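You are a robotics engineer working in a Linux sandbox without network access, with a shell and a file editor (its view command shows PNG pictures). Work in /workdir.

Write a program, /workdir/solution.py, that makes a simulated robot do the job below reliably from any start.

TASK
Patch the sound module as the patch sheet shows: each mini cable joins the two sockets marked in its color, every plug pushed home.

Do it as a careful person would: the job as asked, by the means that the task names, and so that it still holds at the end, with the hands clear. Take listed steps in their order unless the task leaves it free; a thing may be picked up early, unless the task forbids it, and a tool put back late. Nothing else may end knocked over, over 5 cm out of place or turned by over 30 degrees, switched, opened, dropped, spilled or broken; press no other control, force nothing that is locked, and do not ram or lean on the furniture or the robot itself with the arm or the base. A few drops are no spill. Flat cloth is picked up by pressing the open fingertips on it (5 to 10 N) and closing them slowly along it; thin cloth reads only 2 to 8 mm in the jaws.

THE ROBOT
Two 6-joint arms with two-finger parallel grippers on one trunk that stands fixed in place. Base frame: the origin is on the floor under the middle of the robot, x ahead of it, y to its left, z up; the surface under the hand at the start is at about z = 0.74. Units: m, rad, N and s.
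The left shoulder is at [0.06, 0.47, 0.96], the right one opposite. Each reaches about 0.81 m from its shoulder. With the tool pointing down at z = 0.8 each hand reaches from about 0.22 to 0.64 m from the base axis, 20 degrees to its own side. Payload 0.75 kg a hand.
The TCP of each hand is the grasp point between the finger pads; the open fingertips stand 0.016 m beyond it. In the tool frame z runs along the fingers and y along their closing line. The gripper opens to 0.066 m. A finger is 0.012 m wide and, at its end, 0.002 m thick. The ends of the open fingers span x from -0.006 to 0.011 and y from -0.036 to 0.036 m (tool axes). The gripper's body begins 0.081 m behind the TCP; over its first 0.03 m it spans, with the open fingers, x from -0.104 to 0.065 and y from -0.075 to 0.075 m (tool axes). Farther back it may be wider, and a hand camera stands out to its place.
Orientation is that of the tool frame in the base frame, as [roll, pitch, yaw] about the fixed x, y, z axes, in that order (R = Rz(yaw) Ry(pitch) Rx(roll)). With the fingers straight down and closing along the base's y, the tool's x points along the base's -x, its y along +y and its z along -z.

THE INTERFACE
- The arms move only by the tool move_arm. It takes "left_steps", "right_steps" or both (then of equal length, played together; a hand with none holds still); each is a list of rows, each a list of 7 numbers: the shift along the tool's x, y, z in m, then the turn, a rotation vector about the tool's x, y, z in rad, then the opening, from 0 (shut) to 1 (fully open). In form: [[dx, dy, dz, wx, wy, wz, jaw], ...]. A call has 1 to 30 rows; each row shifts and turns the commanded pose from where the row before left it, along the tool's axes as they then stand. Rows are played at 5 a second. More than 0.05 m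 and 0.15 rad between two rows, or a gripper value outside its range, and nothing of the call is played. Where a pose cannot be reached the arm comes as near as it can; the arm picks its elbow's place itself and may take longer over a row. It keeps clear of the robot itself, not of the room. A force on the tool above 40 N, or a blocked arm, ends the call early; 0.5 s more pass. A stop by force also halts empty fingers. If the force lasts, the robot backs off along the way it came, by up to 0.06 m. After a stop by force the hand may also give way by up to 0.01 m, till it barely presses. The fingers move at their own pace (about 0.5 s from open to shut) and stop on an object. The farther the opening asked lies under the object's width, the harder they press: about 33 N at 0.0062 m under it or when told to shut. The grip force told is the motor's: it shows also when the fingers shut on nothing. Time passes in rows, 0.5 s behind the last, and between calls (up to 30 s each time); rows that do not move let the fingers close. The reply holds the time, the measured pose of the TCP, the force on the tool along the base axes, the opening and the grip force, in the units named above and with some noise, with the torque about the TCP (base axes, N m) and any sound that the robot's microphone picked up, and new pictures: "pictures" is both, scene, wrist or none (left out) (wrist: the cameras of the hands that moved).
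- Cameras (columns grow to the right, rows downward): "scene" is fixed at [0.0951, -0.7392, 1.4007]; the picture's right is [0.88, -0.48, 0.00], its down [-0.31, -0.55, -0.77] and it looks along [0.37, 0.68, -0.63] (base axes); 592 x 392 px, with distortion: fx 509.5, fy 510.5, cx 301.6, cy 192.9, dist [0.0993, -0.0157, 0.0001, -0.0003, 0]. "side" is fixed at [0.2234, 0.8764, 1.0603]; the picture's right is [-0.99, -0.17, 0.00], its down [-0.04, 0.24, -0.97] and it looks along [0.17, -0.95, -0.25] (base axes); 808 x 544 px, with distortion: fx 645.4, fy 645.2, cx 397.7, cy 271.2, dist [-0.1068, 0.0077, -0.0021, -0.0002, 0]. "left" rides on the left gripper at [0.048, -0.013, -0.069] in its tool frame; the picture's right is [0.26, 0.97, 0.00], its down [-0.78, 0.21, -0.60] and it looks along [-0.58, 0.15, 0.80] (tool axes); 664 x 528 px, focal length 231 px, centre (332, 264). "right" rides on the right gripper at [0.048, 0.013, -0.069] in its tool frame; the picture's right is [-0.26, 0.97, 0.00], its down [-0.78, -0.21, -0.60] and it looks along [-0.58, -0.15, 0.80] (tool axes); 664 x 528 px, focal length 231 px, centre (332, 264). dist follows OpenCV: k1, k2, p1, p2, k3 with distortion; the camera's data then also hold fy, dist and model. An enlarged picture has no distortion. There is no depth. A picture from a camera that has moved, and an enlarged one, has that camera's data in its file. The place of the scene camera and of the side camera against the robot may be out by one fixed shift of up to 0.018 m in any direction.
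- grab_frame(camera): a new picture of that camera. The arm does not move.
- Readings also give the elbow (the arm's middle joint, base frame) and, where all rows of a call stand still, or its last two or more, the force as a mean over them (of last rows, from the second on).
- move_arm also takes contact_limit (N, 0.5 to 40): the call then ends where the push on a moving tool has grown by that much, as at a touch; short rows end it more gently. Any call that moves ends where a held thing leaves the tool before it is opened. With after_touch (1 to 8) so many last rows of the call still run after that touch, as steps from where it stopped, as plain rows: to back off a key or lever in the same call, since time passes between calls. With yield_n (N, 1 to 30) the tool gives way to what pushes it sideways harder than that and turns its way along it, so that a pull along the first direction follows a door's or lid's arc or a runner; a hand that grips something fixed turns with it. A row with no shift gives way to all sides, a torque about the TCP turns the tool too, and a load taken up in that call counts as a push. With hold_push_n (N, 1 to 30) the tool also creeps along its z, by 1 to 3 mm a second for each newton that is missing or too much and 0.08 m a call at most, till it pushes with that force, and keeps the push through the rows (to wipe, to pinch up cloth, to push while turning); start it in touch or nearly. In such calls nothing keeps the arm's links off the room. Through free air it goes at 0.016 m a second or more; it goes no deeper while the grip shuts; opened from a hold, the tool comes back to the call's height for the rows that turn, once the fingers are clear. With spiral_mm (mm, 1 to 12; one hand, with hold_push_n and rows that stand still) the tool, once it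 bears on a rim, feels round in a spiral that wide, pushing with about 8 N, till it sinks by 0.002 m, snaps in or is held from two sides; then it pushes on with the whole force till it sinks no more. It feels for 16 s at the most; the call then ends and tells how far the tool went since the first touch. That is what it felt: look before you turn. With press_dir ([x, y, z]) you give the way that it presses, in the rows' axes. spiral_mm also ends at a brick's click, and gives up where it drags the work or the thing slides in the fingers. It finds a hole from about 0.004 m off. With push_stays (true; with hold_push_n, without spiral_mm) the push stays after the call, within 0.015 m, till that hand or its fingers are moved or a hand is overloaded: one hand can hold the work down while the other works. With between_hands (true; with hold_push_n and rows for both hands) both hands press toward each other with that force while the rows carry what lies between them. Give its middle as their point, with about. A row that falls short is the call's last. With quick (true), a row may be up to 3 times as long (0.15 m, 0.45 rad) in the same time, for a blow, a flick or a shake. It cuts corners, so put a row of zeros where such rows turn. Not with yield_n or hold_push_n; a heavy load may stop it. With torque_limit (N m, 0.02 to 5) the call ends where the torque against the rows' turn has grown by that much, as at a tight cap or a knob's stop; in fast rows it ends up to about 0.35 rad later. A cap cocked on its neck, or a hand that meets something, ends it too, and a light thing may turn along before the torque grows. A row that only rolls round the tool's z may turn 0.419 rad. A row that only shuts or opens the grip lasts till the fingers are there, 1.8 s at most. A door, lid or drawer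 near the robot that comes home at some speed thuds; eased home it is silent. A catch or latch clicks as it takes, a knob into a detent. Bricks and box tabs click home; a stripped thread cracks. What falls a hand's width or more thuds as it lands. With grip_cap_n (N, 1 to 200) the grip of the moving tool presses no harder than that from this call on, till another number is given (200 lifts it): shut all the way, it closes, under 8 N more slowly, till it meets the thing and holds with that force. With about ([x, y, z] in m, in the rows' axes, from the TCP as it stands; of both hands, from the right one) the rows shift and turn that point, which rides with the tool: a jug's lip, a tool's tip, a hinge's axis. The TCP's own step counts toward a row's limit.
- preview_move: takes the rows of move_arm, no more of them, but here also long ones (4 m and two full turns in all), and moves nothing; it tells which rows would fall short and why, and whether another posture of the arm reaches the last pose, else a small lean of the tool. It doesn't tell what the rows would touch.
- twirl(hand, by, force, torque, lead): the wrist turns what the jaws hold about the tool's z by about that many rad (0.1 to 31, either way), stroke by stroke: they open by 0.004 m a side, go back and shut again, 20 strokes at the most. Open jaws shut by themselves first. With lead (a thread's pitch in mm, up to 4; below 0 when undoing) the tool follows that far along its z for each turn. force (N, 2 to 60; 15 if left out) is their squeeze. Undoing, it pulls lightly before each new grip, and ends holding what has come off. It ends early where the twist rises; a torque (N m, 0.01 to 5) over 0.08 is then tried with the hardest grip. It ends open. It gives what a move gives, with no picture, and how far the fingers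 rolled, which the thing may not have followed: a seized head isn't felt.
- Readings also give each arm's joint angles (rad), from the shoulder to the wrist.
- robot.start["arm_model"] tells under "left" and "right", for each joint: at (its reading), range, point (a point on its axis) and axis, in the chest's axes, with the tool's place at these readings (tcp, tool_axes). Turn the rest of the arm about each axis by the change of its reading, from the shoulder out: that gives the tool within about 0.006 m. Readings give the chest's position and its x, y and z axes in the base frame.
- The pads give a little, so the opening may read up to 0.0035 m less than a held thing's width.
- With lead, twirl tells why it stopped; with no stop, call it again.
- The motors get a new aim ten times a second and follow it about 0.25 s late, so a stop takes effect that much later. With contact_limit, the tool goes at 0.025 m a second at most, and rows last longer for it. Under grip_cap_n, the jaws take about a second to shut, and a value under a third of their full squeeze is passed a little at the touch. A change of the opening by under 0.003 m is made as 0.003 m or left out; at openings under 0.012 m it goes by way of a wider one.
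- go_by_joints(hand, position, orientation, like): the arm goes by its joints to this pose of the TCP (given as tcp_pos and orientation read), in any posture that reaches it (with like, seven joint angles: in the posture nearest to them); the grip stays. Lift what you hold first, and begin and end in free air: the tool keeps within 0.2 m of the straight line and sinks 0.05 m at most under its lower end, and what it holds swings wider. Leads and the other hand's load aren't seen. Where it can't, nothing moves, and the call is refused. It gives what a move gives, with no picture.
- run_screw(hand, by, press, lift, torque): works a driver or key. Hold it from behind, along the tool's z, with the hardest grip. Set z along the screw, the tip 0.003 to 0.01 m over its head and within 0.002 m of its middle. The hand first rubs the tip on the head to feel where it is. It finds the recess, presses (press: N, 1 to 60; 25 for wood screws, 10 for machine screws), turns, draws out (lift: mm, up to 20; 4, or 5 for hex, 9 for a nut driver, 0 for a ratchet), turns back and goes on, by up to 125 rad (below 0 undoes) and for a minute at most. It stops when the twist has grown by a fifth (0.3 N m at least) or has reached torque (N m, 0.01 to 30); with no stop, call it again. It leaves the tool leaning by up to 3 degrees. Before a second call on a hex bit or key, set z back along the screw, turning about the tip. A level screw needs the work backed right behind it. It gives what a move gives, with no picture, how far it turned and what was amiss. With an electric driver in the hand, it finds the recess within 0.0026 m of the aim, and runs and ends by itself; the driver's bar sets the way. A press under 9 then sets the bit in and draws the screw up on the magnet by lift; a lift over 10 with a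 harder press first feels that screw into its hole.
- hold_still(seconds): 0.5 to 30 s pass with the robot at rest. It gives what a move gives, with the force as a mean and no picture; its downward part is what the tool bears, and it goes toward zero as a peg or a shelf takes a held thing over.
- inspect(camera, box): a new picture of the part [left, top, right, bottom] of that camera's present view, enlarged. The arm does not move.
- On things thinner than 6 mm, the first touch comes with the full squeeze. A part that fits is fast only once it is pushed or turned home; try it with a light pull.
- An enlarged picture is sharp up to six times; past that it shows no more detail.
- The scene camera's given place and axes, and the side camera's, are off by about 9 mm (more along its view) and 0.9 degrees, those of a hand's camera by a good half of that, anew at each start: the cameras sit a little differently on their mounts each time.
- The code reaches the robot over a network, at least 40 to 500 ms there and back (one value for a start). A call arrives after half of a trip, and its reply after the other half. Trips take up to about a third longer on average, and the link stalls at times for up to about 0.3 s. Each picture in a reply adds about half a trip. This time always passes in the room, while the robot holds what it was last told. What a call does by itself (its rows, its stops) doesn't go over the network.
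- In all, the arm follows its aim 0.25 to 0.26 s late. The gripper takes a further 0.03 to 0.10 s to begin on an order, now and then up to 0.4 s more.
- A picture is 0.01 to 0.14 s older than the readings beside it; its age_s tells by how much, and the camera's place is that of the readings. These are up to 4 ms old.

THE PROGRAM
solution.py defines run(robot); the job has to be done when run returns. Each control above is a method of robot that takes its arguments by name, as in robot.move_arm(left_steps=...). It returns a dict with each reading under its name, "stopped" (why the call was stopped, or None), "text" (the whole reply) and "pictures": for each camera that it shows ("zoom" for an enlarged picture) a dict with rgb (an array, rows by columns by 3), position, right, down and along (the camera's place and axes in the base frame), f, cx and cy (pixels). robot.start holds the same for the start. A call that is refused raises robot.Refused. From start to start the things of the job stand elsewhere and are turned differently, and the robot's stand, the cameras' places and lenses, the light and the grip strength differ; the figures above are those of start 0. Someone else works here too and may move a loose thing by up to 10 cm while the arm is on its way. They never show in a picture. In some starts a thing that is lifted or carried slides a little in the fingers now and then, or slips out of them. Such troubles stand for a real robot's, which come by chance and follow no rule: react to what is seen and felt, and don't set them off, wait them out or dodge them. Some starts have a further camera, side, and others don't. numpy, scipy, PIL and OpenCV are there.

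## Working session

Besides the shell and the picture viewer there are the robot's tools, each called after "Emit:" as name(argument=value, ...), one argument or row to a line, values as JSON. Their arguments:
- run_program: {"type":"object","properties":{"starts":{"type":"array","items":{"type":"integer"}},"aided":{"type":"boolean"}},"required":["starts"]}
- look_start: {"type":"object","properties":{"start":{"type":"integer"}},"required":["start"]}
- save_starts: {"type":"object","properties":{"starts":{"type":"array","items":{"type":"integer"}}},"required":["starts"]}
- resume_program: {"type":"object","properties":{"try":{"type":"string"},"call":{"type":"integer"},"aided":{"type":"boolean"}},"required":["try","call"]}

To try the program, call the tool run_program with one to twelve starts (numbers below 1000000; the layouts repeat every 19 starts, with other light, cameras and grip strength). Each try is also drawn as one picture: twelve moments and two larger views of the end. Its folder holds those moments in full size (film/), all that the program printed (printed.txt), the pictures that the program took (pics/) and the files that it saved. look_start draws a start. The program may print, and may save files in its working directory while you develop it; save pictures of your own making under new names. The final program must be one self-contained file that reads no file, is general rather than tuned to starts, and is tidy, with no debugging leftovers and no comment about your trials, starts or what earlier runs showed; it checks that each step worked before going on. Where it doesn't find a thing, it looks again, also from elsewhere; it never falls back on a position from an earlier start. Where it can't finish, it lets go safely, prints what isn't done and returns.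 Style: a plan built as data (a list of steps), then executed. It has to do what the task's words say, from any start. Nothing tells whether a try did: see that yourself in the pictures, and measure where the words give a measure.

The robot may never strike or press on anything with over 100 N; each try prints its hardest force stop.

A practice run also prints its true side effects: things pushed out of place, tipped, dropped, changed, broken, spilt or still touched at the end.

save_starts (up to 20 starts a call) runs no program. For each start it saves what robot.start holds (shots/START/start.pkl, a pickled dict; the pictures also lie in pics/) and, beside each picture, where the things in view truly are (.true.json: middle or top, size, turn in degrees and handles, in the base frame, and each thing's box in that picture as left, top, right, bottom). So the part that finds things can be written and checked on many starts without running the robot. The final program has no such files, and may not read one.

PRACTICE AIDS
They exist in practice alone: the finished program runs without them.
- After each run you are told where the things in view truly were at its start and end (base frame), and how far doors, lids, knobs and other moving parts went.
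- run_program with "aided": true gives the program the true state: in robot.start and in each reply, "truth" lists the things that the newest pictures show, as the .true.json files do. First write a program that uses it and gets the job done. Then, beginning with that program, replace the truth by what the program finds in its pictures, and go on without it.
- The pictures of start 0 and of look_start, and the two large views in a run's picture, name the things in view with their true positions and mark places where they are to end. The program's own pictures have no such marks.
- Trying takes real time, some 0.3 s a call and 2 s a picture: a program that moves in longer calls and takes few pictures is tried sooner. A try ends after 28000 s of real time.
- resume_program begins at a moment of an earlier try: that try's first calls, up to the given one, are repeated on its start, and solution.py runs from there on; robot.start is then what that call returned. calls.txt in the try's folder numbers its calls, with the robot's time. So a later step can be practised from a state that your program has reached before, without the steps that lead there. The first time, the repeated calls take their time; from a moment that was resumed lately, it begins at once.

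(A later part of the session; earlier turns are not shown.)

```bash
cd /workdir; cat src/j_socket.py src/k_job.py src/l_run.py
```

```text
# ---------------------------------------------------------------- plugging in

End = collections.namedtuple("End", "arm socket hold cost")
# The pin's tip hovers over the panel; depths at which it is in the mouth, surely inside, at the spring, and home.
HOVER, IN_MOUTH, INSIDE, AT_SPRING, HOME = 0.009, 0.0008, 0.004, 0.008, 0.0137
OVERLOOK = shift((-0.055, 0, 0.08))
# How far beyond the hole to aim, try after try: a picture tells distances least well.
AIMS = np.array([-0.3, -0.3, -1.5, 0.9, -0.3, -2.7, 2.1]) / 1000
# Once the tip has landed, row by row: the further depth that is asked, and a wiggle of the hand's roll.
WIGGLE = np.transpose([np.linspace(0, 0.004, 9), 0.05 * np.sin(np.arange(9) * np.pi / 2)])


def stations(seats):
    """Where a hand passes that plugs in: at its seat, over it, and on its way back."""
    return np.array([seats, OVERLOOK @ seats, retracted(seats, 0.03), shift(0.07 * Z) @ retracted(seats, 0.03)])


class Patching:
    """Puts a cable's pins into their sockets and pushes them home, while the other hand minds the other end."""

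    def __init__(self, rig, handling):
        self.rig, self.handling, self.world, self.arms = rig, handling, rig.world, rig.arms
        self.order = ()
        self.panel_seen = {}  # for each arm, the panel's pose as its camera last saw it

    # ---- which hand, which socket

    def seats(self, arm, socket, held, standing=None):
        """Tool poses that have a held plug home in a socket, and their costs; other plugs are standing in some sockets."""
        headings = np.arange(-110, 111, 5) * DEG
        poses = upright(held, self.world.socket(socket), PIN, headings)
        joints, margins = arm.solve(stations(poses))
        standing = set(self.world.entered if standing is None else standing) - {socket}
        gaps = self.world.gaps(arm, joints, 0.02, self.world.boxes(standing)).min(0)
        # A push is commanded well below the seat, and the robot refuses commands near its own body.
        gaps = np.c_[gaps, self.world.gaps(arm, arm.solve(shift(-0.06 * Z) @ poses)[0], 0.02, BODY)]
        return poses, (2 * crowding(gaps, 0.025).sum(1) + 3 * cramp((margins.min(0) + 0.05) / 1.75)
                       + 0.5 * (headings - joints[0, :, 0]) ** 2 + 0.3 * headings ** 2)

    def end(self, arm, socket, standing=None):
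        """A cable's end for one hand and one socket, with the best hold and that hold's cost."""
        return min((End(arm, socket, hold, self.seats(arm, socket, hold.plug(), standing)[1].min()) for hold in INSERTS),
                   key=lambda end: end.cost + 6 * end.hold.angle)

    def share_out(self, sockets, standing=None):
        """A cable's two ends: the left socket goes to the left hand."""
        return [self.end(arm, socket, standing) for arm, socket in zip(self.arms, sorted(sockets, key=lambda socket: socket[::-1]))]

    def open_ends(self, colour):
        """The ends of a cable that are not yet home; a last one stays with the hand that holds it."""
        ends = [end for end in self.share_out(self.world.wiring[colour]) if end.socket not in self.world.seated]
        holders = [arm for arm in self.rig.holders() if arm.grip.colour == colour]
        if len(ends) == 1 and holders and ends[0].socket not in self.world.entered:
            return [self.end(holders[0], ends[0].socket)]
        return ends

    def choose_order(self):
        """Sort the cables from left to right and from the back, unless another order leaves the hands much more room."""
        wiring = self.world.wiring
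        plain = sorted(wiring, key=lambda colour: max((column, -row) for row, column in wiring[colour]))

        @functools.cache
        def cost(colour, earlier):
            ends = self.share_out(wiring[colour], [socket for other in earlier for socket in wiring[other]])
            return sum(end.cost ** 2 for end in ends) + 4 * (colour != plain[len(earlier)])

        self.order = min(itertools.permutations(plain),
                         key=lambda order: sum(cost(colour, frozenset(order[:k])) for k, colour in enumerate(order)))
        print('   order', self.order)  # DEV

    def ready(self, end):
        """Whether a hand holds its plug so that it can put it into its socket; less will do once the other plug is home."""
        arm, grip = end.arm, end.arm.grip
        if not grip:
            return False
        leeway = LEEWAY if self.world.seated.intersection(self.world.wiring[grip.colour]) else 1
        cost = self.seats(arm, end.socket, grip.plug @ shift((PIN - AT_SPRING) * Z))[1].min()
        return grip.misfit(arm.side) < leeway and cost < leeway * (end.cost + 8)

    def take_ends(self, colour):
        """Pass the held cable between the hands till both are ready."""
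        for _ in range(4):
            if all(map(self.ready, self.open_ends(colour))):
                self.handling.spread()
                for arm in self.arms:
                    self.handling.see_grip(arm)
            unready = [end for end in self.open_ends(colour) if not self.ready(end)]
            if not unready:
                return
            end = min(unready, key=lambda end: (bool(end.arm.grip), end.arm.pose[2, 3]))
            self.handling.take_hanging(end.arm, end.hold)
        raise Trouble("the plugs sit badly in the hands")

    def pick_last(self, colour):
        """Pick up the loose plug of a cable whose other plug is home."""
        (end,) = self.open_ends(colour)
        self.handling.pick(colour, {arm: min(self.end(arm, end.socket).cost, 8) for arm in self.arms})
        if not self.ready(*self.open_ends(colour)):
            raise Trouble(f"the last {colour} plug sits badly in the hand")

    # ---- over the socket

    def seat_costs(self, end, standing=None):
        """Poses in which an end is nearly home as its hand holds it, or is to hold it, and their costs."""
        arm, (poses, costs) = end.arm, self.seats(end.arm, end.socket, end.hold.plug(), standing)
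        if not arm.grip:
            return poses, costs
        held = arm.grip.plug @ shift(max(0, PIN + 0.002 - clearance(arm.grip.plug, arm.side)) * Z)
        poses, held_costs = self.seats(arm, end.socket, held, standing)
        return poses, held_costs + (0 if arm.grip.firm(arm.side) else costs.clip(0, 20) / 2)

    def leaning(self, arm, socket, offsets, costs, further):
        """Joints that hold a plug at an offset from a socket, leaning away from the robot, so that the slack falls there."""
        which, headings, leans = combinations(np.arange(len(offsets)), np.arange(-90, 91, 15) * DEG, np.array([35, 25, 15, 0]) * DEG)
        turns = rotation(arm.side * level(offsets[which]) * leans[:, None])
        poses = frame(turns, self.world.socket(socket) + offsets[which]) @ upright(arm.grip.plug, np.zeros(3), PLUG_MIDDLE, headings)
        costs = costs[which] - 3 * leans + (headings + arm.side * 40 * DEG) ** 2
        return self.rig.cheapest(arm, poses, costs, "its place over the module", further=further)

    def waiting(self, arm, end, postures):
        """Joints that keep the cable's other end beside a hand that passes through these postures to plug its end in."""
        bearings, rises = combinations(np.arange(60, 121, 15) * DEG, np.array([0.1, 0.125, 0.15]))
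        offsets = about(Z, arm.side * bearings)[..., 0] * np.sqrt((CABLE_REACH - 0.015) ** 2 - rises[:, None] ** 2) + np.outer(rises + 0.02, Z)
        return self.leaning(arm, end.socket, offsets, abs(bearings - 85 * DEG) + 10 * rises,
                            lambda joints: 8 * crowding(gap_between((arm, end.arm), (joints, postures[:, None])).min(0), 0.06))

    def hover(self, end, sibling):
        """Bring a hand over its socket and find the panel; sibling is the socket for the cable's other end."""
        arm, other = end.arm, self.rig.other(end.arm)
        poses, costs = self.seat_costs(end)
        if costs.min() == np.inf:
            raise Trouble(f"the {arm.name} hand cannot reach its socket")
        postures = arm.solve(stations(poses[(costs + self.rig.whim * self.rig.chance.normal(size=len(costs))).argmin()]))[0]
        print('   hover', costs.min().round(2), postures[0].round(2))  # DEV
        arm.jaw = 0 if arm.grip else NARROW / FULL_OPENING
        goals = {arm: postures[1], other: self.waiting(other, end, postures) if other.grip else other.home}
        if arm.grip and sibling in self.world.seated:
            offset = self.world.socket(end.socket) - self.world.socket(sibling) + 0.095 * Z
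            over = self.leaning(arm, sibling, offset[None], np.zeros(1), lambda joints: abs(joints - postures[1]).max(1))
            self.rig.route({arm: over, other: goals.pop(other)})
        self.rig.route(goals)
        self.see_panel(arm, end.socket)

    def see_panel(self, arm, socket):
        """Find the panel afresh in a wide picture, if need be from farther back; notices when the module has been moved."""
        marks = [(PANEL.dot(seated) + 0.014 * Z, self.world.entered[seated]) for seated in self.world.seated]
        for spread in (0.05, 0.15):
            picture = self.rig.look(arm, self.world.socket(socket) + 0.02 * Z, 0.3 + spread)
            guesses = frame(about(X, np.array([0, 4, -4]) * DEG)) @ inverse(picture.pose) @ self.world.panel
            sightings = (PANEL.find(picture, guess, spread, marks) for guess in guesses)
            seen = next((seen for seen in sightings if seen is not None), None)
            if seen is not None:
                self.panel_seen[arm] = picture.pose @ seen
                print('   panel', ((self.panel_seen[arm] - self.world.panel)[:3, 3] * 1e3).round(1), PANEL.last[1], round(PANEL.last[2], 2))  # DEV
                if length(carry(self.panel_seen[arm], PANEL.dot(socket)) - self.world.socket(socket)) < 0.04:
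                    return
                self.world.place_panel([levelled(picture.pose, seen)])
                raise Trouble("the module has moved")
            print('   panel not seen')  # DEV
            self.rig.withdraw(arm, 0.05)
        raise Trouble("the panel was not seen")

    def at_socket(self, arm, socket):
        """The tool's pose relative to a socket, as the panel was last seen."""
        return inverse(self.panel_seen[arm] @ shift(PANEL.dot(socket))) @ arm.pose

    def see_socket(self, arm, socket, held):
        """A close picture of a socket and of a plug that is held so; the panel is found in it afresh."""
        target = (carry(self.panel_seen[arm], PANEL.dot(socket)) + carry(arm.pose, on_axis(held, 0.005))) / 2
        for size, spread in ((0.14, 0.015), (0.3, 0.02)):
            picture = self.rig.look(arm, target, size)
            seen = PANEL.find(picture, inverse(picture.pose) @ self.panel_seen[arm], spread)
            if seen is not None:
                self.panel_seen[arm] = picture.pose @ seen
                return picture
        raise Trouble("the panel was lost from sight")

    def pin(self, arm, socket):
        """The held plug's frame relative to its socket, as both were last seen."""
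        return self.at_socket(arm, socket) @ arm.grip.plug

    def see_pin(self, arm, socket):
        """The frame, relative to its socket, of a held plug whose tip is in the open, from a new picture."""
        if not fit_grip(arm, self.see_socket(arm, socket, arm.grip.plug)):
            self.handling.see_grip(arm)
        p = self.pin(arm, socket); print('   pin', (p[:3, 3] * 1e3).round(1), np.degrees(p[:2, 2]).round(1), PANEL.last[1], round(PANEL.last[2], 2), arm.force, len(arm.grip.sightings))  # DEV
        return self.pin(arm, socket)

    def see_standing(self, arm, socket, colour, held):
        """How deep the plug that should stand in a socket is in it, by the line of sight to its rim; None if none is seen."""
        picture = self.see_socket(arm, socket, held)
        camera = self.at_socket(arm, socket) @ arm.mount
        ranges = np.array([0.002 * X, 0.002 * Y, 0.008 * Z, 0.15 * X, 0.15 * Y]) @ camera[:3, :3]
        plug, merit = fit_plug(picture, picture.likeness(colour), inverse(camera) @ plug_frame(np.zeros(3), -Z, AT_SPRING), ranges, False)
        plug, eye = camera @ plug, camera[:3, 3]
        sight = near_rim(plug, eye) - eye
        depth = PIN - eye[2] - sight[2] * (length(eye[:2]) - BARREL_RADIUS) / length(sight[:2])
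        print('   standing', round(merit, 2), (plug[:3, 3] * 1e3).round(1), np.degrees(plug[:2, 2]).round(1), 'rim', round(depth * 1e3, 1), 'held', ((self.at_socket(arm, socket) @ held)[:3, 3] * 1e3).round(1), arm.force)  # DEV
        return depth if merit > 0.65 and length(on_axis(plug, PIN)[:2]) < 0.006 and length(plug[:2, 2]) < 20 * DEG else None

    def bring(self, arm, socket, held, height):
        """Move the hand so that a plug which is held so stands square, with its tip at a height over the socket."""
        plug, way = arm.pose @ held, height * Z - (self.at_socket(arm, socket) @ held)[:3, 3]
        turn = frame(aligning(plug[:3, 2], -self.panel_seen[arm][:3, 2]), plug[:3, 3] + self.world.panel[:3, :3] @ way)
        self.rig.straight(arm, turn @ shift(-plug[:3, 3]) @ arm.pose, pace=0.4)
        self.panel_seen[arm] = shift((self.world.panel - self.panel_seen[arm])[:3, :3] @ way) @ self.panel_seen[arm]

    def line_up(self, arm, socket):
        """By sight, bring the pin's tip a little over the socket with the plug square to the panel."""
        for height in (0.03, HOVER, HOVER, HOVER):
            self.bring(arm, socket, arm.grip.plug, height)
            pin = self.see_pin(arm, socket)
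            if arm.grip.misfit(arm.side) > LEEWAY:
                self.handling.see_grip(arm)
            if arm.grip.misfit(arm.side) > LEEWAY:
                raise Trouble(f"the {arm.grip.colour} plug has shifted in the {arm.name} hand")
            if length(pin[:3, 3] - HOVER * Z) < 0.005 and length(pin[:2, 2]) < 2.5 * DEG:
                return

    # ---- into the socket

    def steering(self, arm):
        """Joint turns that move the pin's tip.

        First for a metre along each of the panel's axes, by the shoulder and the wrist; then for a metre down by
        the shoulder alone, and how far that takes the tip aside. The other joints rest, and so add no play.
        """
        tip, rear = ((arm.slopes(point) @ self.world.panel[:3, :3]).T for point in on_axis(arm.grip.plug, np.array([0, 0.003])))
        down = SHOULDER / -tip[2, 1]
        return np.linalg.pinv(np.vstack([tip * (SHOULDER + WRIST), (rear - tip) * WRIST]))[:, :3], down, tip @ down + Z

    def peck(self, arm, socket, aim):
        """Aim the tip with the wrist, land it with the shoulder alone, and wiggle it in."""
        for left in range(6, -1, -1):
            way = aim - self.pin(arm, socket)[:3, 3]
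            steer, down, drift = self.steering(arm)
            turns = steer @ way
            height, miss = min(-way[2], turns[1] / down[1]), length((way + drift * way[2])[:2])
            print('      aim', ((way + drift * way[2])[:2] * 1e3).round(1), round(height * 1e3, 1), (turns * 1e3).round(1), arm.looseness[1].round(2))  # DEV
            if not left or (miss < 0.0008 and height > 0.0035):
                break
            if height > 0.0035:
                self.rig.nudge(arm, np.outer((0.5, 1), turns * WRIST))
            else:  # up, and a little down again to take up the shoulder's play
                self.rig.nudge(arm, np.outer(height - HOVER - np.array([0.002, 0.002, 0]), down))
            self.see_pin(arm, socket)
        landing = down * (0.0015 - way[2])
        self.rig.nudge(arm, np.vstack([0.6 * landing, landing + WIGGLE @ (steer @ -Z, np.eye(6)[5])]), free=False)

    def drive(self, arm, socket, depth, force):
        """Push the pin toward a depth in its socket, with the fingers centred over that; tells whether it snapped in."""
        pin = self.pin(arm, socket)
        way = np.r_[-0.7 * on_axis(pin, 0.03)[:2].clip(-0.004, 0.004), min(0, -depth - pin[2, 3])]
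        poses = shift(np.outer((0.4, 0.8, 1, 1, 1, 1, 1), self.world.panel[:3, :3] @ way)) @ arm.pose
        reply = self.rig.press(arm, poses, force * np.array([0.25, 0.6, 1, 1, 1, 0.5, 0]))
        print('   drive', force, "snap" in reply["text"], (way * 1e3).round(1), arm.force)  # DEV
        return "snap" in reply["text"]

    def enter(self, end):
        """Get the pin into its socket, as far as it goes freely. Once it is hidden, the grip that was seen before counts."""
        arm, socket, grip, error = end.arm, end.socket, end.arm.grip, np.zeros(3)
        self.line_up(arm, socket)
        for beyond in AIMS:
            sight = self.at_socket(arm, socket)[:3, :3] @ (grip.plug - arm.mount)[:3, 3]
            print('    try', beyond * 1e3, (error * 1e3).round(1))  # DEV
            self.peck(arm, socket, beyond * level(sight) + error)
            depth, pin = self.see_standing(arm, socket, grip.colour, grip.plug), self.pin(arm, socket)
            if pin[2, 3] > -IN_MOUTH:
                # The tip rests on the panel, so its seen height shows how far its distance is misjudged.
                error = 0.7 * min(pin[2, 3], 0.0008) * sight / sight[2]
            elif length(pin[:2, 3]) < 0.0035 and (pin[2, 3] > -1.1 * INSIDE or length(on_axis(pin, 0.03)[:2]) > 0.0015):
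                self.drive(arm, socket, AT_SPRING, 5)
                depth, pin = self.see_standing(arm, socket, grip.colour, grip.plug), self.pin(arm, socket)
            if pin[2, 3] < -INSIDE and length(pin[:2, 3]) < 0.0045 and (depth is None or depth > INSIDE / 2):
                self.world.entered[socket], grip.socket = grip.colour, socket
                self.world.panel[:2, 3] += (carry(arm.pose, grip.plug[:3, 3]) - self.world.socket(socket))[:2] / 2
                return
            if length(pin[:2, 2]) > 5 * DEG or length(pin[:2, 3]) > 0.009 or pin[2, 3] < -INSIDE / 2:
                self.rig.straight(arm, shift(0.012 * Z) @ arm.pose, pace=0.3)
                self.line_up(arm, socket)
        grip.failures += 1
        raise Trouble(f"the {grip.colour} plug did not find its socket")

    def take_standing(self, end):
        """Grip a plug that stands in its socket."""
        arm, socket, held = end.arm, end.socket, end.hold.plug()
        colour, short = self.world.entered[socket], shift(0.022 * Z) @ held
        self.bring(arm, socket, short, -AT_SPRING)
        depth = self.see_standing(arm, socket, colour, short)
        if depth is None:
            self.world.forget(socket)
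            raise Trouble(f"the {colour} plug no longer stands in its socket")
        for _ in range(4):
            self.bring(arm, socket, held, -depth)
            self.see_socket(arm, socket, held)
            plug = inverse(self.at_socket(arm, socket)) @ plug_frame(np.zeros(3), -Z, depth)
            print('   regrip', ((on_axis(plug, 0.03) - on_axis(held, 0.03)) * 1e3).round(1))  # DEV
            if length(on_axis(plug, 0.03) - on_axis(held, 0.03)) < 0.0025:
                break
        self.handling.shut(arm, colour, end.hold)
        arm.grip.plug, arm.grip.socket = plug, socket

    def push_home(self, end):
        """Push the entered plug till it snaps in, and let go of it. One that is held too flat or jams is gripped anew."""
        arm, socket = end.arm, end.socket
        colour = self.world.entered[socket]
        if arm.grip and not arm.grip.firm(arm.side):
            if self.pin(arm, socket)[2, 3] > 0.001 - AT_SPRING:
                self.drive(arm, socket, AT_SPRING, 5)
            self.handling.let_go(arm)
        for force in (30, 34, 37):
            if not arm.grip:
                self.take_standing(end)
            depth = PIN if self.drive(arm, socket, PIN, force) else self.see_standing(arm, socket, colour, arm.grip.plug)
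            if depth is None or depth < INSIDE / 2:
                arm.grip.socket = None
                self.world.forget(socket)
                raise Trouble(f"the {colour} plug has left its socket")
            if depth > HOME:
                self.world.seated.add(socket)
                self.see_standing(arm, socket, colour, arm.grip.plug)  # DEV
                self.handling.let_go(arm)
                self.rig.withdraw(arm, 0.03)
                return self.rig.straight(arm, shift(0.07 * Z) @ arm.pose)
            if depth > 1.5 * INSIDE:
                self.handling.let_go(arm)
        raise Trouble(f"the {colour} plug did not go home")

    def plug_in(self, colour):
        """Plug in one more end of a cable: one that is under way, or else the more awkward one."""
        sockets = self.world.wiring[colour]

        def urgency(end):
            misfit = end.arm.grip.misfit(end.arm.side) if end.arm.grip else 0
            return end.socket in self.world.entered, self.seat_costs(end, [*self.world.entered, *sockets])[1].min() + 4 * misfit

        end = max(self.open_ends(colour), key=urgency)
        if not (end.arm.grip and end.arm.grip.socket):
            self.hover(end, sockets[1 - sockets.index(end.socket)])
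        if end.socket not in self.world.entered:
            self.enter(end)
        self.push_home(end)


# -------------------------------------------------------------------- the job

Step = collections.namedtuple("Step", "subject action arguments", defaults=[()])
PATIENCE, TIME_LIMIT = 12, 1400


class Job:
    """Builds the plan from the present state of things, and anew after every trouble."""

    def __init__(self, robot):
        self.world = World()
        self.rig = Rig(robot, self.world)
        self.arms = self.rig.arms
        self.survey = Survey(self.rig)
        self.handling = Handling(self.rig, self.survey)
        self.patching = Patching(self.rig, self.handling)
        self.troubles = collections.Counter()

    def cable_steps(self, colour):
        """The steps that are left for one cable."""
        handling, patching = self.handling, self.patching
        ends = patching.open_ends(colour)
        loose = [end for end in ends if end.socket not in self.world.entered]
        held = any(arm.grip.colour == colour for arm in self.rig.holders())
        steps = [Step(colour, patching.plug_in, [colour])] * (len(ends) - len(loose))
        if len(loose) == 2:
            if not held:
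                steps += [Step(colour, handling.pick_up, [colour])]
            if not (held and all(map(patching.ready, loose))):
                steps += [Step(colour, patching.take_ends, [colour])]
        elif loose and not (held and patching.ready(*loose)):
            steps += [Step(colour, handling.put_down)] * held + [Step(colour, patching.pick_last, [colour])]
        return steps + [Step(colour, patching.plug_in, [colour])] * len(loose)

    def plan(self):
        """The steps that are left; what has given too much trouble is left out."""
        if not self.patching.order:
            steps = [Step("survey", action) for action in
                     (self.survey.find_module, self.survey.read_sheet, self.survey.find_cables, self.patching.choose_order)]
        else:
            steps = [step for colour in self.patching.order for step in self.cable_steps(colour)]
        return [step for step in steps if self.troubles[step.subject] < PATIENCE and self.rig.time < TIME_LIMIT]

    def recover(self, subject, trouble):
        """Get the hands clear of whatever went wrong, and see what they still hold; now and then, begin the cable anew."""
        if isinstance(trouble, HeldUp) and [arm.grip.socket for arm in self.rig.holders()] == [None, None]:
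            # The cable between the hands has caught on one of them.
            self.handling.let_go(min(self.arms, key=lambda arm: arm.pose[2, 3]))
        for arm in self.arms:
            low = arm.pose[2, 3] < PANEL_Z + 0.07
            if arm.grip and not arm.grip.socket:
                if low:
                    self.rig.straight(arm, shift(0.04 * Z) @ arm.pose, pace=0.35)
                self.rig.set_jaw(arm, 0, grip_cap_n=200)
                self.handling.see_grip(arm)
            elif not arm.grip and (low or arm.jaw == 0 or self.rig.other(arm).grip):
                self.rig.set_jaw(arm, max(NARROW, arm.opening), grip_cap_n=200)
                self.rig.withdraw(arm, 0.06)
        count = self.troubles[subject]
        if count >= PATIENCE or (count % 4 == 0 and subject not in self.world.entered.values()):
            self.handling.put_down()

    def perform(self, steps):
        """Carry steps out till one goes wrong."""
        for step in steps:
            self.rig.whim = 0.3 * min(self.troubles[step.subject], 4)
            try:
                step.action(*step.arguments)
            except (Trouble, self.rig.robot.Refused) as trouble:
                print(f"{step.subject}: {trouble}")
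                self.troubles[step.subject] += 1
                for _ in range(3):
                    with contextlib.suppress(Trouble, self.rig.robot.Refused):
                        return self.recover(step.subject, trouble)
                return

    def finish(self):
        """Let go of everything, park the hands and tell what is not done."""
        self.perform([Step("parking", self.handling.put_down)])
        for arm in self.arms:
            arm.grip, arm.jaw = None, 1.0
        self.perform([Step("parking", self.rig.route, ({arm: arm.home for arm in self.arms},))])
        if not self.world.wiring:
            print("Not done: the module and its patch sheet could not be made out.")
        for colour, sockets in self.world.wiring.items():
            if not all(socket in self.world.seated for socket in sockets):
                print(f"Not done: the {colour} cable is not patched.")


def run(robot):
    job = Job(robot)
    while plan := job.plan():
        job.perform(plan)
    job.finish()
```

```bash
cd /workdir; cat src/g_rig.py src/f_world.py; cat exp/mock.py exp/mall.sh dev/hook.py dev/d1.py
```

```text
# ------------------------------------------------------------ moving, looking

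ROW_SHIFT, ROW_TURN, CALL_ROWS = 0.047, 0.142, 28
CABLE_REACH = 0.21
DETOURS = sorted(itertools.product((0, 0.03, 0.07, 0.12, -0.04), (0, 0.04, 0.08, 0.13)), key=length)


def row_sizes(aims):
    """For each step of the arms' joint commands, its size as a share of what one row may have."""
    steps = np.array([arm.steps(aim) for arm, aim in aims.items()])
    return np.maximum(length(steps[..., :3]) / ROW_SHIFT, length(steps[..., 3:]) / ROW_TURN).max(0)


def resampled(track, way, marks):
    return np.transpose([np.interp(marks, way, joint) for joint in track.T])


class Rig:
    """Both arms: straight moves, routes around obstacles, pushes, grips and pictures."""

    def __init__(self, robot, world):
        self.robot, self.world = robot, world
        self.arms = [Arm(name, robot.start) for name in HANDS]
        self.dropped = {}  # for each colour, where its cable was let go or lost
        self.time = 0.0
        self.chance, self.whim = np.random.default_rng(0), 0.0  # after trouble, choices vary a little

    def other(self, arm):
        return self.arms[arm is self.arms[0]]

    def holders(self):
        return [arm for arm in self.arms if arm.grip]

    def read(self, reply):
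        self.time = reply["time"]
        for arm in self.arms:
            arm.read(reply)
        return reply

    def check_grips(self):
        lost = [arm for arm in self.arms if arm.grip and arm.opening < 0.004]
        for arm in lost:
            colour, arm.grip = arm.grip.colour, None
            self.dropped[colour] = arm.pose[:3, 3]
        if lost:
            raise Trouble(f"the {colour} cable slipped out of the {lost[0].name} hand")

    def command(self, aims, free=False, **options):
        """One call of move_arm through joint commands for some arms; returns its reply. Free moves touch nothing."""
        before = {arm: arm.joints for arm in aims}
        way = np.r_[0, np.cumsum(np.floor(row_sizes(aims) / 1.04) + 1)]  # a step that is too long is split
        aims = {arm: resampled(aim, way, np.arange(way[-1] + 1)) for arm, aim in aims.items()}
        rows = {arm.name + "_steps": [[*row, arm.jaw] for row in arm.steps(aim).tolist()] for arm, aim in aims.items()}
        reply = self.read(self.robot.move_arm(**rows, **options))
        short = re.search(r"out of reach.*?row (\d+)", reply["text"])
        for arm, aim in aims.items():
            aim = aim[:int(short[1])] if short else aim
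            arm.lead = np.zeros(6) if reply["stopped"] else aim[-1] - arm.joints
            if free and not reply["stopped"]:
                arm.follow(before[arm], aim)
        return {**reply, "short": bool(short)}

    def play(self, tracks, pace=0.85, eased=False, **options):
        """Play joint tracks of equal length, one for each moving arm.

        pace is the share of full speed. An eased move starts and ends softly, so that cables swing little.
        With a contact limit, tells whether a touch ended the move.
        """
        aims = {arm: arm.aims(track) for arm, track in tracks.items()}
        way = np.r_[0, np.cumsum(row_sizes(aims) + 1e-9)]
        rows = way[-1] / pace * (np.pi / 2 if eased else 1)
        calls = int(rows / CALL_ROWS) + 1
        shares = np.linspace(0, 1, int(rows / calls) + 2)
        for done in range(calls):
            marks = way[-1] * (done + (np.sin(shares * np.pi / 2) ** 2 if eased else shares)) / calls
            reply = self.command({arm: resampled(aim, way, marks) for arm, aim in aims.items()}, free=True, **options)
            astray = max(abs(arm.lead).max() for arm in aims)
            for arm in aims:
                arm.lead = arm.lead.clip(-arm.play(arm.joints), arm.play(arm.joints))
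            self.check_grips()
            if reply["stopped"] and "contact_limit" in options:
                return True
            if reply["stopped"] or reply["short"] or astray > 0.1:
                raise HeldUp(f"a move ended early ({reply['stopped'] or 'it fell short'})")
        return False

    def track(self, arm, poses):
        """Joints through poses that begin near the present one."""
        joints, margin = arm.solve(poses)
        if margin.min() < min(-0.12, arm.solve(arm.pose)[1] - 0.03) or abs(np.diff([arm.joints, *joints], axis=0)).max() > 0.6:
            raise Trouble(f"the {arm.name} hand cannot go straight there")
        return joints

    def straight(self, arm, pose, pace=0.6, **options):
        """Move the tool along a straight line."""
        return self.play({arm: self.track(arm, blend(arm.pose, pose, np.linspace(0, 1, 13)[1:]))}, pace, **options)

    def withdraw(self, arm, distance):
        """Draw the hand back along its fingers, or more steeply upward where it lacks room."""
        rises = np.array([0, 0.5, 1, 2, 6])
        poses = shift(distance * unit(np.outer(rises, Z) - arm.pose[:3, 2])) @ arm.pose
        joints, margin = arm.solve(poses)
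        other = self.other(arm)
        gaps = np.c_[self.world.gaps(arm, joints), gap_between((arm, other), (joints, other.joints))]
        costs = 0.2 * np.sqrt(rises) + crowding(gaps, 0.025).sum(1) + (1 - margin / 0.05).clip(0) ** 2
        self.straight(arm, poses[costs.argmin()], pace=0.4)

    def nudge(self, arm, turns, free=True):
        """Turn the shoulder and the wrist from where they stand by each row of turns; the other joints relax."""
        aims = arm.aims(arm.joints + turns)
        aims[1:] = np.where(SHOULDER + WRIST, aims[1:], arm.joints)
        if self.command({arm: aims}, free)["stopped"]:
            raise Trouble(f"the {arm.name} hand has met something")
        self.check_grips()

    def press(self, arm, poses, forces):
        """Go through poses, one a row, with the joints wound up to push straight down with these forces."""
        aims = arm.aims(self.track(arm, poses)) + np.outer([0, *forces], arm.give(-Z))
        reply = self.command({arm: aims})
        if reply["short"]:
            self.set_jaw(arm, arm.jaw * FULL_OPENING)
        self.check_grips()
        return reply

    def tether(self, places):
        """The length spanned by a cable that is held at both ends, for the hands at these places."""
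        ends = [place for arm, place in zip(self.arms, places) if arm.grip]
        held = [arm.grip.colour for arm in self.arms if arm.grip]
        ends += [self.world.socket(socket) + 0.02 * Z for socket, colour in self.world.entered.items() if [colour] == held]
        return length(ends[0] - ends[1]) if len(ends) == 2 else np.zeros(len(places[0]))

    def way(self, arm, goal, detour, floor):
        """The way to joint angles, bowed up and inward by a detour: joints, places, and its lack of room."""
        parts = np.linspace(0, 1, 25)
        joints = arm.joints + np.outer(parts, goal - arm.joints)
        poses = arm.links(joints)[0]
        if any(detour):
            bow = np.sin(np.pi * parts)[:, None] ** 0.7
            poses = shift(bow * (detour[0] * Z + detour[1] * level(arm.shoulder - poses[:, :3, 3]))) @ poses
            joints, margin = arm.solve(poses)
            if margin.min() < min(0, margin[0]) - 0.02 or abs(np.diff(joints, axis=0)).max() > 0.45:
                return joints, poses[:, :3, 3], np.inf
        lack = shortfall(self.world.gaps(arm, joints), 0.035) + shortfall(poses[:, 2, 3] - floor, 0)
        if self.world.hanging and not arm.grip:
            lack += 0.3 * shortfall(self.world.gaps(arm, joints, boxes=[self.world.hanging]), 0.035)
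        return joints, poses[:, :3, 3], lack

    def ways(self, goals, floor):
        """The joint tracks to goals with the least detours that leave room, and their lack of room."""
        way = functools.cache(lambda arm, detour: self.way(arm, goals.get(arm, arm.joints), detour, floor))
        choices = itertools.product(*(DETOURS if arm in goals else DETOURS[:1] for arm in self.arms))
        least, best = np.inf, None
        for detours in sorted(choices, key=lambda detours: length(detours).sum()):
            tracks, places, lacks = zip(*map(way, self.arms, detours))
            # A cable between the hands must not be drawn taut, nor get so slack that a loop of it catches on them.
            span = self.tether(places)
            lack = sum(lacks) + shortfall(CABLE_REACH - span, 0) + 0.2 * all(arm.grip for arm in self.arms) * shortfall(span, 0.19)
            if lack < least:
                lack += shortfall(gap_between(self.arms, tracks), 0.04)
            if lack < least:
                least, best = lack, tracks
            if least < 0.003:
                break
        return {arm: track[1:] for arm, track in zip(self.arms, best) if arm in goals}, least

    def route(self, goals, floor=0.0):
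        """Move arms to joint goals, clear of things and above a floor; together, or else one after the other."""
        tracks, lack = self.ways(goals, floor)
        if lack > 0.015 and len(goals) == 2:
            for first in self.arms:
                postures = [goals[arm] if arm is first else arm.joints for arm in self.arms]
                places = [arm.links(joints)[0][None, :3, 3] for arm, joints in zip(self.arms, postures)]
                early, early_lack = self.ways({first: goals[first]}, floor)
                if early_lack < 0.01 and gap_between(self.arms, postures) > 0.04 and self.tether(places) < CABLE_REACH + 0.02:
                    self.play(early, eased=bool(first.grip))
                    tracks, lack = self.ways(goals, floor)
                    break
        if lack > 0.035:
            raise Trouble("there is no clear way for the hands")
        with self.retracing(tracks):
            self.play(tracks, eased=any(arm.grip for arm in goals))

    @contextlib.contextmanager
    def retracing(self, tracks):
        """If the arms are held up on these tracks, take them a little way back; all the way if a cable joins them."""
        try:
            yield
        except HeldUp:
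            reached = np.argmin(sum(length(track - arm.joints) for arm, track in tracks.items()))
            first = 0 if len(self.holders()) == 2 else max(0, reached - 5)
            self.play({arm: track[first:reached + 1][::-1] for arm, track in tracks.items()}, pace=0.5)
            raise

    def cheapest(self, arm, poses, costs, what, room=0.03, further=lambda joints: 0):
        """The joints of the reachable pose that costs least, obstacles and further costs included."""
        joints, margin = arm.solve(poses)
        costs = costs + cramp(margin) + self.whim * self.chance.normal(size=len(margin))
        best = np.argsort(costs)[:150]
        costs = costs[best] + 2 * crowding(self.world.gaps(arm, joints[best]), room).sum(-1) + further(joints[best])
        if costs.min() == np.inf:
            raise Trouble(f"the {arm.name} hand cannot reach {what}")
        return joints[best[costs.argmin()]]

    def wait(self, seconds):
        self.read(self.robot.hold_still(seconds=seconds))
        self.check_grips()

    def set_jaw(self, arm, opening, **options):
        """Open or shut the fingers where the hand stands, with the joints relaxed."""
        arm.jaw = opening / FULL_OPENING
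        self.command({arm: np.array([arm.joints + arm.lead, arm.joints])}, **options)

    def look(self, arm, target=None, size=0.0):
        """A picture from the hand, enlarged to about size metres around a target; fingers marked as hidden."""
        if target is None:
            picture = Picture(self.robot.grab_frame(camera=arm.name)["pictures"][arm.name])
        else:
            point, lens = carry(inverse(arm.pose @ arm.mount), target), arm.lens
            half = lens.size / 2 * min(1, size * lens.focus / max(point[2], 0.05) / lens.size[1])
            middle = np.clip(lens.pixel(point), half, lens.size - half)
            box = np.r_[middle - half, middle + half].round().astype(int).tolist()
            picture = Picture(self.robot.inspect(camera=arm.name, box=box)["pictures"]["zoom"])
            for sign in [-arm.side] if arm.grip else [-1, 1]:
                picture.hide(carry(inverse(arm.mount), finger_corners(arm.opening, sign)))
        picture.pose = arm.pose @ arm.mount
        return picture


def cramp(margin):
    """A cost for postures near the joints' limits; infinite beyond them."""
    return np.where(margin > 0, (1 - margin / 0.25).clip(0) ** 2, np.inf)


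# ------------------------------------------------------------------ obstacles

# The robot's deck and the arms' bases, as poses and half sizes.
BODY = [(shift((0, 0, 0.735)), (0.17, 0.65, 0.1))] + [(shift((0.06, y, 0.92)), (0.08, 0.08, 0.09)) for y in (-0.47, 0.47)]
MODULE_MIDDLE, MODULE_HALF = np.array([(-0.009, 0, -0.025), (0.092, 0.166, 0.025)])


class World:
    """What is known of the room: boxes for the arms to keep clear of."""

    def __init__(self):
        self.panel = self.sheet = None
        self.wiring = {}  # for each colour, the two sockets that it is to join
        self.entered = {}  # for each socket that has a pin in it, the plug's colour
        self.seated = set()  # the sockets whose plugs are pushed home
        self.hanging = None  # a box round the cable that hangs from a hand, while the other one is after it

    def place_panel(self, sightings):
        turn = np.mean([rotation_vector(panel)[2] for panel in sightings])
        self.panel = frame(about(Z, turn), [*np.mean(sightings, 0)[:2, 3], PANEL_Z])

    def forget(self, socket):
        """Note that a socket is empty again."""
        del self.entered[socket]
        self.seated.discard(socket)

    def socket(self, socket):
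        return carry(self.panel, PANEL.dot(socket))

    def over_module(self, places, margin):
        return (abs(carry(inverse(self.panel), places)[..., :2] - MODULE_MIDDLE[:2]) < MODULE_HALF[:2] + margin).all(-1)

    def plug_box(self, socket):
        return frame(self.panel[:3, :3], self.socket(socket) + 0.024 * Z), (0.005, 0.005, 0.024)

    def boxes(self, standing=None):
        """Poses and half sizes: the table, the robot's body, the module, its plugs and the sheet."""
        boxes = [(shift((0.7, 0, TABLE_Z - 0.1)), (0.6, 1.5, 0.1))] + BODY
        if self.panel is not None:
            boxes += [(self.panel @ shift(MODULE_MIDDLE), MODULE_HALF),
                      (self.panel @ shift((0.052, 0.048, 0.009)), (0.011, 0.083, 0.009))]
            boxes += [self.plug_box(socket) for socket in (self.entered if standing is None else standing)]
        if self.sheet is not None:
            half = (SHEET_TOP - SHEET_FOOT) / 2
            boxes.append((self.sheet @ shift((SHEET_FOOT + half, 0, -0.1)), (half + 0.01, SHEET_SIDE + 0.015, 0.11)))
        return boxes

    def gaps(self, arm, joints, opening=None, boxes=None):
        """For each posture, the arm's gap to each box (last axis); negative where they overlap."""
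        centres, radii = arm.spheres(joints, opening)
        gaps = []
        for pose, half in boxes or self.boxes():
            beyond = abs((centres - pose[:3, 3]) @ pose[:3, :3]) - half
            gaps.append((length(beyond.clip(0)) + beyond.max(-1).clip(None, 0) - radii).min(-1))
        return np.stack(gaps, -1)


def box_along(a, b, radius):
    return frame(aligning(Z, unit(b - a)), (a + b) / 2), (radius, radius, length(b - a) / 2)


def crowding(gaps, room):
    """A cost that grows as gaps fall below room, and steeply where things overlap."""
    return (1 - gaps / room).clip(0) ** 2 + 300 * (-0.003 - gaps).clip(0)


def gap_between(arms, postures):
    """The least gap between the two arms, for each pair of postures."""
    (a, a_radii), (b, b_radii) = (arm.spheres(joints) for arm, joints in zip(arms, postures))
    return (length(a[..., :, None, :] - b[..., None, :, :]) - a_radii[:, None] - b_radii).min((-1, -2))


def shortfall(gaps, wanted):
    """How far gaps along a way fall below what is wanted, or below what its two ends have."""
    return max(0, (np.minimum(wanted, np.minimum(gaps[0], gaps[-1])) - gaps).max())
import sys; sys.path.insert(0,'/workdir/exp')
import core, pickle, time, traceback, numpy as np
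from core import *
np.set_printoptions(precision=3, suppress=True, linewidth=190)
LAY=pickle.load(open('/workdir/exp/lay.pkl','rb'))
WIRING={'green':[(1,1),(1,2)],'yellow':[(1,0),(1,3)],'red':[(0,3),(2,4)],'purple':[(0,1),(1,4)],'blue':[(0,4),(2,5)],'orange':[(0,2),(1,5)]}
V='-v' in sys.argv; BAND='-b' in sys.argv
core.print=(lambda *a,**k: print(*a)) if V else (lambda *a,**k: print('    !',*a) if not str(a[0]).startswith(' ') else None)
class Fake:
    class Refused(Exception): pass
    def __init__(s,n):
        s.start=pickle.load(open(f'/workdir/shots/{n}/start.pkl','rb')); s.arms=[Arm(h,s.start) for h in HANDS]
        s.cmd={a.name:a.pose.copy() for a in s.arms}; s.t=0; s.job=None; s.worst={}; s.step=''; s.times={}; s.info=None; s.band=None; s.needs={}
    def tick(s,dt): s.t+=dt; s.times[s.step.split()[0]]=s.times.get(s.step.split()[0],0)+dt
    def reply(s,text=''):
        r=dict(text=text,stopped=None,time=s.t)
        for a in s.arms:
            T=a.links(a.joints)[0]
            r.update({a.name+'_tcp_pos':T[:3,3],a.name+'_orientation':Rotation.from_matrix(T[:3,:3]).as_euler('xyz'),a.name+'_opening':a.opening,a.name+'_wrist_force':[0,0,0]})
        return r
    def note(s,k,v):
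        if v<s.worst.get(k,(9,))[0]: s.worst[k]=(round(float(v),3),s.step,s.info)
    def move_arm(s,**kw):
        n=max(len(kw.get(a.name+'_steps',[])) for a in s.arms); assert 1<=n<=30,n
        pressing=sys._getframe(2).f_code.co_name=='press'
        for i in range(n):
            for a in s.arms:
                if a.name+'_steps' in kw:
                    row=np.array(kw[a.name+'_steps'][i]); assert length(row[:3])<=.05 and length(row[3:6])<=.15 and 0<=row[6]<=1,(row,s.step)
                    s.cmd[a.name]=s.cmd[a.name]@frame(rotation(row[3:6]),row[:3]); q,m=a.solve(s.cmd[a.name])
                    a.joints=np.clip(a.joints,q-a.play(q),q+a.play(q)); a.opening=row[6]*.066 or .0095
                    s.info=(a.name,[sys._getframe(k).f_code.co_name for k in (2,3,4)],i,n,q.round(2).tolist()); s.note('margin',m)
                    if not pressing and s.job.world.panel is not None:
                        g=s.job.world.gaps(a,a.joints)
                        if 'pick' not in s.step or 'swivel' in s.info[1]: s.note('table',g[0])
                        s.note('deck',g[1:4].min()); s.note('module',g[4:6].min())
                        if len(g)>7: s.note('plugs',g[6:-1].min() if a.opening<.02 else 1)
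                        if len(g)>6: s.note('sheet',g[-1])
            s.note('arms',gap_between(s.arms,[a.joints for a in s.arms]))
            s.band_step()
        s.tick(n/5+0.8)
        return s.reply('snap' if pressing and n==7 and sys._getframe(4).f_code.co_name=='push_home' and sys._getframe(3).f_locals['force']>10 else '')
    def band_step(s):
        J=s.job; G=[a.grip for a in J.arms]; col=[g.colour for g in G if g]
        if not col or not BAND: s.band=None; return
        plugs=[]
        for a,g in zip(s.arms,G):
            if g: plugs.append(a.links(a.joints)[0]@g.plug)
            else:
                k=[k for k in J.world.seated if J.world.entered[k]==col[0]]
                if not k: s.band=None; return
                plugs.append(plug_frame(J.world.socket(k[0]),-Z,PIN))
        E=np.array([on_axis(p,PLUG_END+.012) for p in plugs]); S=[a.spheres(a.joints) for a in s.arms]
        C=np.vstack([c for c,r in S]); R=np.hstack([r for c,r in S])+.001
        if s.band is None: s.band=np.linspace(E[0],E[1],40); s.prev=(E,C)
        E0,C0=s.prev; n=int(max(abs(C-C0).max(),abs(E-E0).max())/.002)+2; B=s.band
        for f in np.linspace(0,1,n+1)[1:]:
            c=C0+(C-C0)*f; B[[0,-1]]=E0+(E-E0)*f
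            for it in range(3):
                for _ in range(2): B[1:-1]=(B[:-2]+B[2:]+B[1:-1])/3
                d=B[1:-1,None]-c; l=length(d); B[1:-1]+=(d/l[...,None]*(R-l).clip(0)[...,None]).sum(1)
            w=np.r_[0,np.cumsum(length(np.diff(B,axis=0)))]; B=np.transpose([np.interp(np.linspace(0,w[-1],40),w,x) for x in B.T])
        s.band=B; s.prev=(E,C); need=w[-1]+.024; s.needs.setdefault(s.step,[]).append(round(need*1000))
        if not (s.info[1][1]=='straight' and s.info[1][2]=='take_hanging'): s.note('-need',-need)
    def grab_frame(s,camera): pass
    def hold_still(s,seconds): s.tick(seconds+.3); return s.reply()
class Pic:
    def __init__(s,pose): s.pose=pose
    def shows(s,p): return np.ones(p.shape[:-1],bool)
    def likeness(s,c): return np.zeros((8,8),np.float32)
    def pixel(s,p): return p[...,:2]*0
def trial(n,seed=0):
    rng=np.random.default_rng(n+100*seed); L=LAY[n]; robot=Fake(n); job=robot.job=Job(robot)
    def look(arm,target=None,size=0):
        robot.tick(.4)
        if target is not None:
            px=arm.lens.pixel(carry(inverse(arm.pose@arm.mount),target)); robot.note('view',min(px.min(),(arm.lens.size-px).min())/1000)
        return Pic(arm.pose@arm.mount)
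    job.rig.look=look
    PANEL.find=lambda p,g,s,m=(): inverse(p.pose)@L['panel']; PANEL.last=(0,0,0); core.find_mount=lambda p,m,o: m
    def read_sheet():
        guess=frame(about(Y,-SHEET_SLOPE),job.world.panel[:3,3]+(0.22,0,0.135)); job.world.sheet=guess@shift(0.04*Z)
        arm=sorted(job.arms,key=lambda arm:-arm.side*guess[1,3])[0]; other=job.rig.other(arm)
        job.rig.route({arm:job.survey.view(arm,guess[:3,3],0.36,60*DEG),other:other.home}); job.world.sheet=L['sheet']; job.world.wiring=WIRING
    job.survey.read_sheet=read_sheet
    lying={c:[plug_frame(np.array(p),about(Z,np.radians(y-90))[:,0],0.025) for p,y in v.items()] for c,v in L['plugs'].items()}
    for c in WIRING: lying.setdefault(c,[plug_frame(np.array([.38,-.4,.745]),-X,.025)])
    hang={}
    def plugs_in(picture,colour,plane,spread,*a):
        holders=[a for a in job.arms if a.grip]
        if holders:
            if 0 not in hang or length(hang[0][:3,2]-plane[:3,0])>1e-3: hang[0]=plug_frame(plane[:3,3]+rng.normal(size=3)*(.025,.025,.005)*(1 if spread>.05 else .4),unit(-Z+rng.normal(size=3)*.12),PLUG_MIDDLE)
            return [hang[0]]
        return [p for p in lying[colour] if length(on_axis(p,PLUG_MIDDLE)[:2]-plane[:2,3])<spread+.01]
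    core.plugs_in=plugs_in
    def fit_grip(arm,picture):
        g=arm.grip
        if not hasattr(g,'seen'):
            g.seen=1
            if sys._getframe(2).f_code.co_name=='swivel': g.plug=Hold(rng.uniform(49,58)*DEG,rng.uniform(.028,.036),rng.uniform(.003,.006)).plug()
            else: g.plug=plug_frame(on_axis(g.plug,.033),unit(g.plug[:3,2]+(.03,0,-.03)+rng.normal(size=3)*(.03,.1,.03)),.033+rng.normal()*.0015)
        return True
    core.fit_grip=fit_grip; core.fit_plug=lambda picture,likeness,plug,*a: (plug,1)
    for name in ('take_standing','swivel','lift','take_hanging','hover','spread','enter','push_home','put_down','resting'):
        for o in (job.handling,job.patching):
            if hasattr(o,name):
                def wrap(f,name=name):
                    def g(*a):
                        before=robot.step
                        robot.step=' '.join([name+('.pick' if name in ('swivel','put_down') else ''),(before+' -').split()[1]]+[f'{e.arm.name[0]}{e.socket}{round(float(e.hold.angle)/DEG)}' for e in a[:1] if isinstance(e,End)])
                        if V: print(robot.step)
                        try: return f(*a)
                        finally: robot.step=before
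                    return g
                setattr(o,name,wrap(getattr(o,name)))
    if '-f' in sys.argv:
        done=set(); H=job.handling; P=job.patching
        def once(k): return k not in done and not done.add(k)
        plug_in=P.plug_in; let_go=H.let_go; swivel=H.swivel; cs=list(WIRING); cs=cs[n%6:]+cs[:n%6]
        def my_plug_in(c):
            half=bool(set(WIRING[c])&job.world.seated); arm=job.rig.holders()[0]
            if c==cs[0] and half and once(c):
                at=arm.pose[:3,3]*(1,1,0)+(-.03,0,0); at[2]=.79 if job.world.over_module(at,0) else .745
                lying[c]=[plug_frame(at,about(Z,rng.uniform(0,6.3))[:,0],PLUG_MIDDLE)]; arm.opening=0; job.rig.check_grips()
            if c==cs[1] and half and once(c): arm.grip.plug=Hold(72*DEG,.03,.004).plug(); raise Trouble('fault bad last')
            if c==cs[2] and once(c): job.troubles[c]+=3; raise Trouble('fault restart')
            return plug_in(c)
        my_plug_in.__name__='plug_in'; P.plug_in=my_plug_in
        def my_let_go(arm):
            if not arm.grip.socket and arm.pose[2,3]<.8:
                p=arm.pose@arm.grip.plug; lying[arm.grip.colour]=[plug_frame(on_axis(p,.03)*(1,1,0)+.745*Z,level(p[:3,2]),.03)]
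            let_go(arm)
        H.let_go=my_let_go
        def my_swivel(arm,pose):
            swivel(arm,pose)
            if arm.grip.colour==cs[3] and once(cs[3]): arm.grip.plug=Hold(75*DEG,.03,.004).plug()
        H.swivel=my_swivel
    t0=time.process_time()
    def named(step):
        def f(*a):
            robot.step=f"{step.action.__name__} {step.subject} "+' '.join(f'{e.arm.name[0]}{e.socket}{round(float(e.hold.angle)/DEG)}' for e in a[:1] if isinstance(e,End))
            if V: print(robot.step)
            step.action(*a)
        return step._replace(action=f)
    while plan:=job.plan(): job.perform([named(s) for s in plan])
    robot.step='finish'; job.finish()
    print(n,'seated',len(job.world.seated),'t',round(robot.t),'cpu',round(time.process_time()-t0),dict(job.troubles),''.join(c[0] for c in job.patching.order))
    lim=dict(margin=-.03,table=.005,deck=.01,module=.001,plugs=.003,sheet=.01,arms=.02,view=.03); lim["-need"]=-.28
    print('    ',{k:v for k,v in robot.worst.items() if v[0]<lim[k]})
    if V: print(*[f'{k} {v[::2]}' for k,v in robot.needs.items() if max(v)>275],sep='\n')
    return robot
Arm.give=lambda s,f: np.zeros(6)
if __name__=='__main__':
    for n in [int(a) for a in sys.argv[1:] if a.isdigit()] or range(19):
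        try: r=trial(n)
        except Exception: print(n,traceback.format_exc(limit=-1)[-300:])
    print({k:round(v) for k,v in r.times.items()})
#!/bin/bash
cd /workdir/exp
python3 mock.py 0 1 2 3 4 5 6 7 8 9 "$@" > /tmp/m1.txt 2>&1 & python3 mock.py 10 11 12 13 14 15 16 17 18 "$@" > /tmp/m2.txt 2>&1; wait
cat /tmp/m1.txt /tmp/m2.txt | cut -c1-${W:-400} | sed -E "s/np.float64//g; s/'//g" | head -${N:-70}
import pickle, traceback, time, sys, os
np.set_printoptions(precision=4, suppress=True, linewidth=190)
import builtins
def print(*a, **k):
    with open('out.txt', 'a') as f: builtins.print(*a, file=f, **k)
def snapshot(job):
    return dict(world=dict(vars(job.world)), lying=dict(job.survey.lying), order=job.patching.order, panel_seen={a.name: v for a, v in job.patching.panel_seen.items()}, dropped=dict(job.rig.dropped),
                arms=[{k: (dict(vars(v)) if k == 'grip' and v else v) for k, v in vars(a).items() if k != 'lens'} for a in job.arms])
LIMIT = 950
class Spy:
    def __init__(s, robot, n=0, start=None):
        s.r, s.n, s.job, s.start, s.Refused, s.t, s.cpu = robot, n, None, start or robot.start, robot.Refused, 0, 0
        pickle.dump(s.start, open('start.pkl', 'wb'))
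    def __getattr__(s, name):
        def f(**kw):
            s.n += 1
            if s.t > LIMIT: raise TimeoutError('dev limit')
            r = getattr(s.r, name)(**kw)
            if 'time' in r: s.t = r['time']
            if s.job:
                pickle.dump(dict(n=s.n, t=s.t, name=name, kw=kw, text=r['text'], truth=r.get('truth'), **snapshot(s.job)), open('log.pkl', 'ab'))
            if 'heard' in r['text']: print('   HEARD', s.n, r['text'][r['text'].index('heard'):][:60].split('\n')[0])
            if 'out of reach' in r['text']: print('   SHORT', s.n, r['text'][r['text'].index('out of reach'):][45:150].split('\n')[0])
            if r.get('stopped'): print('   STOPPED', s.n, r['stopped'][:200])
            return r
        return f
def traced(obj, spy, names):
    for name in names:
        def wrap(f, name=name):
            def g(*a, **k):
                print(f'[{spy.n} t={spy.t:.0f} cpu={time.process_time():.0f} w={time.strftime("%H:%M:%S")}] {name}', *[(x.arm.name, x.socket, round(float(x.hold.angle) / DEG)) if isinstance(x, End) else getattr(x, 'name', x) for x in a[:1] if isinstance(x, (str, End, Arm))])
                if name == 'pick' and spy.job.world.seated: spy.grab_frame(camera='scene')
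                return f(*a, **k)
            return g
        if hasattr(obj, name): setattr(obj, name, wrap(getattr(obj, name)))
STEPS = ['take_standing', 'pick', 'swivel', 'lift', 'take_hanging', 'hover', 'spread', 'enter', 'push_home', 'recover', 'finish', 'put_down', 'check']
def spied(spy):
    job = spy.job = Job(spy)
    for o in (job, job.handling, job.patching): traced(o, spy, STEPS)
    return job
def fresh(robot): return spied(Spy(robot))
def resumed(robot, run, n):
    d = '/workdir/runs/' + run + '/'
    job = spied(Spy(robot, n, pickle.load(open(d + 'start.pkl', 'rb'))))
    f = open(d + 'log.pkl', 'rb'); out = open('log.pkl', 'ab')
    while True:
        try: e = pickle.load(f)
        except EOFError: break
        if e['n'] > n: break
        pickle.dump(e, out)
    out.close()
    vars(job.world).update(e['world']); job.survey.lying = e['lying']; job.patching.order = e['order']; job.patching.panel_seen = {a: e['panel_seen'][a.name] for a in job.arms if a.name in (e['panel_seen'] or {})}
    for a, v in zip(job.arms, e['arms']):
        vars(a).update(v)
        if a.grip: g = Grip(None, None); vars(g).update(a.grip); a.grip = g
        if 'left_tcp_pos' in robot.start: a.read(robot.start)
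    return job
def tb(): print(''.join(traceback.format_exception(sys.exc_info()[1], limit=-4))[-1200:])
def run(robot):
    job = fresh(robot)
    try:
        while (plan := job.plan()) and job.troubles.total() < 14:
            job.perform(plan)
        job.finish()
    except Exception: tb()
```

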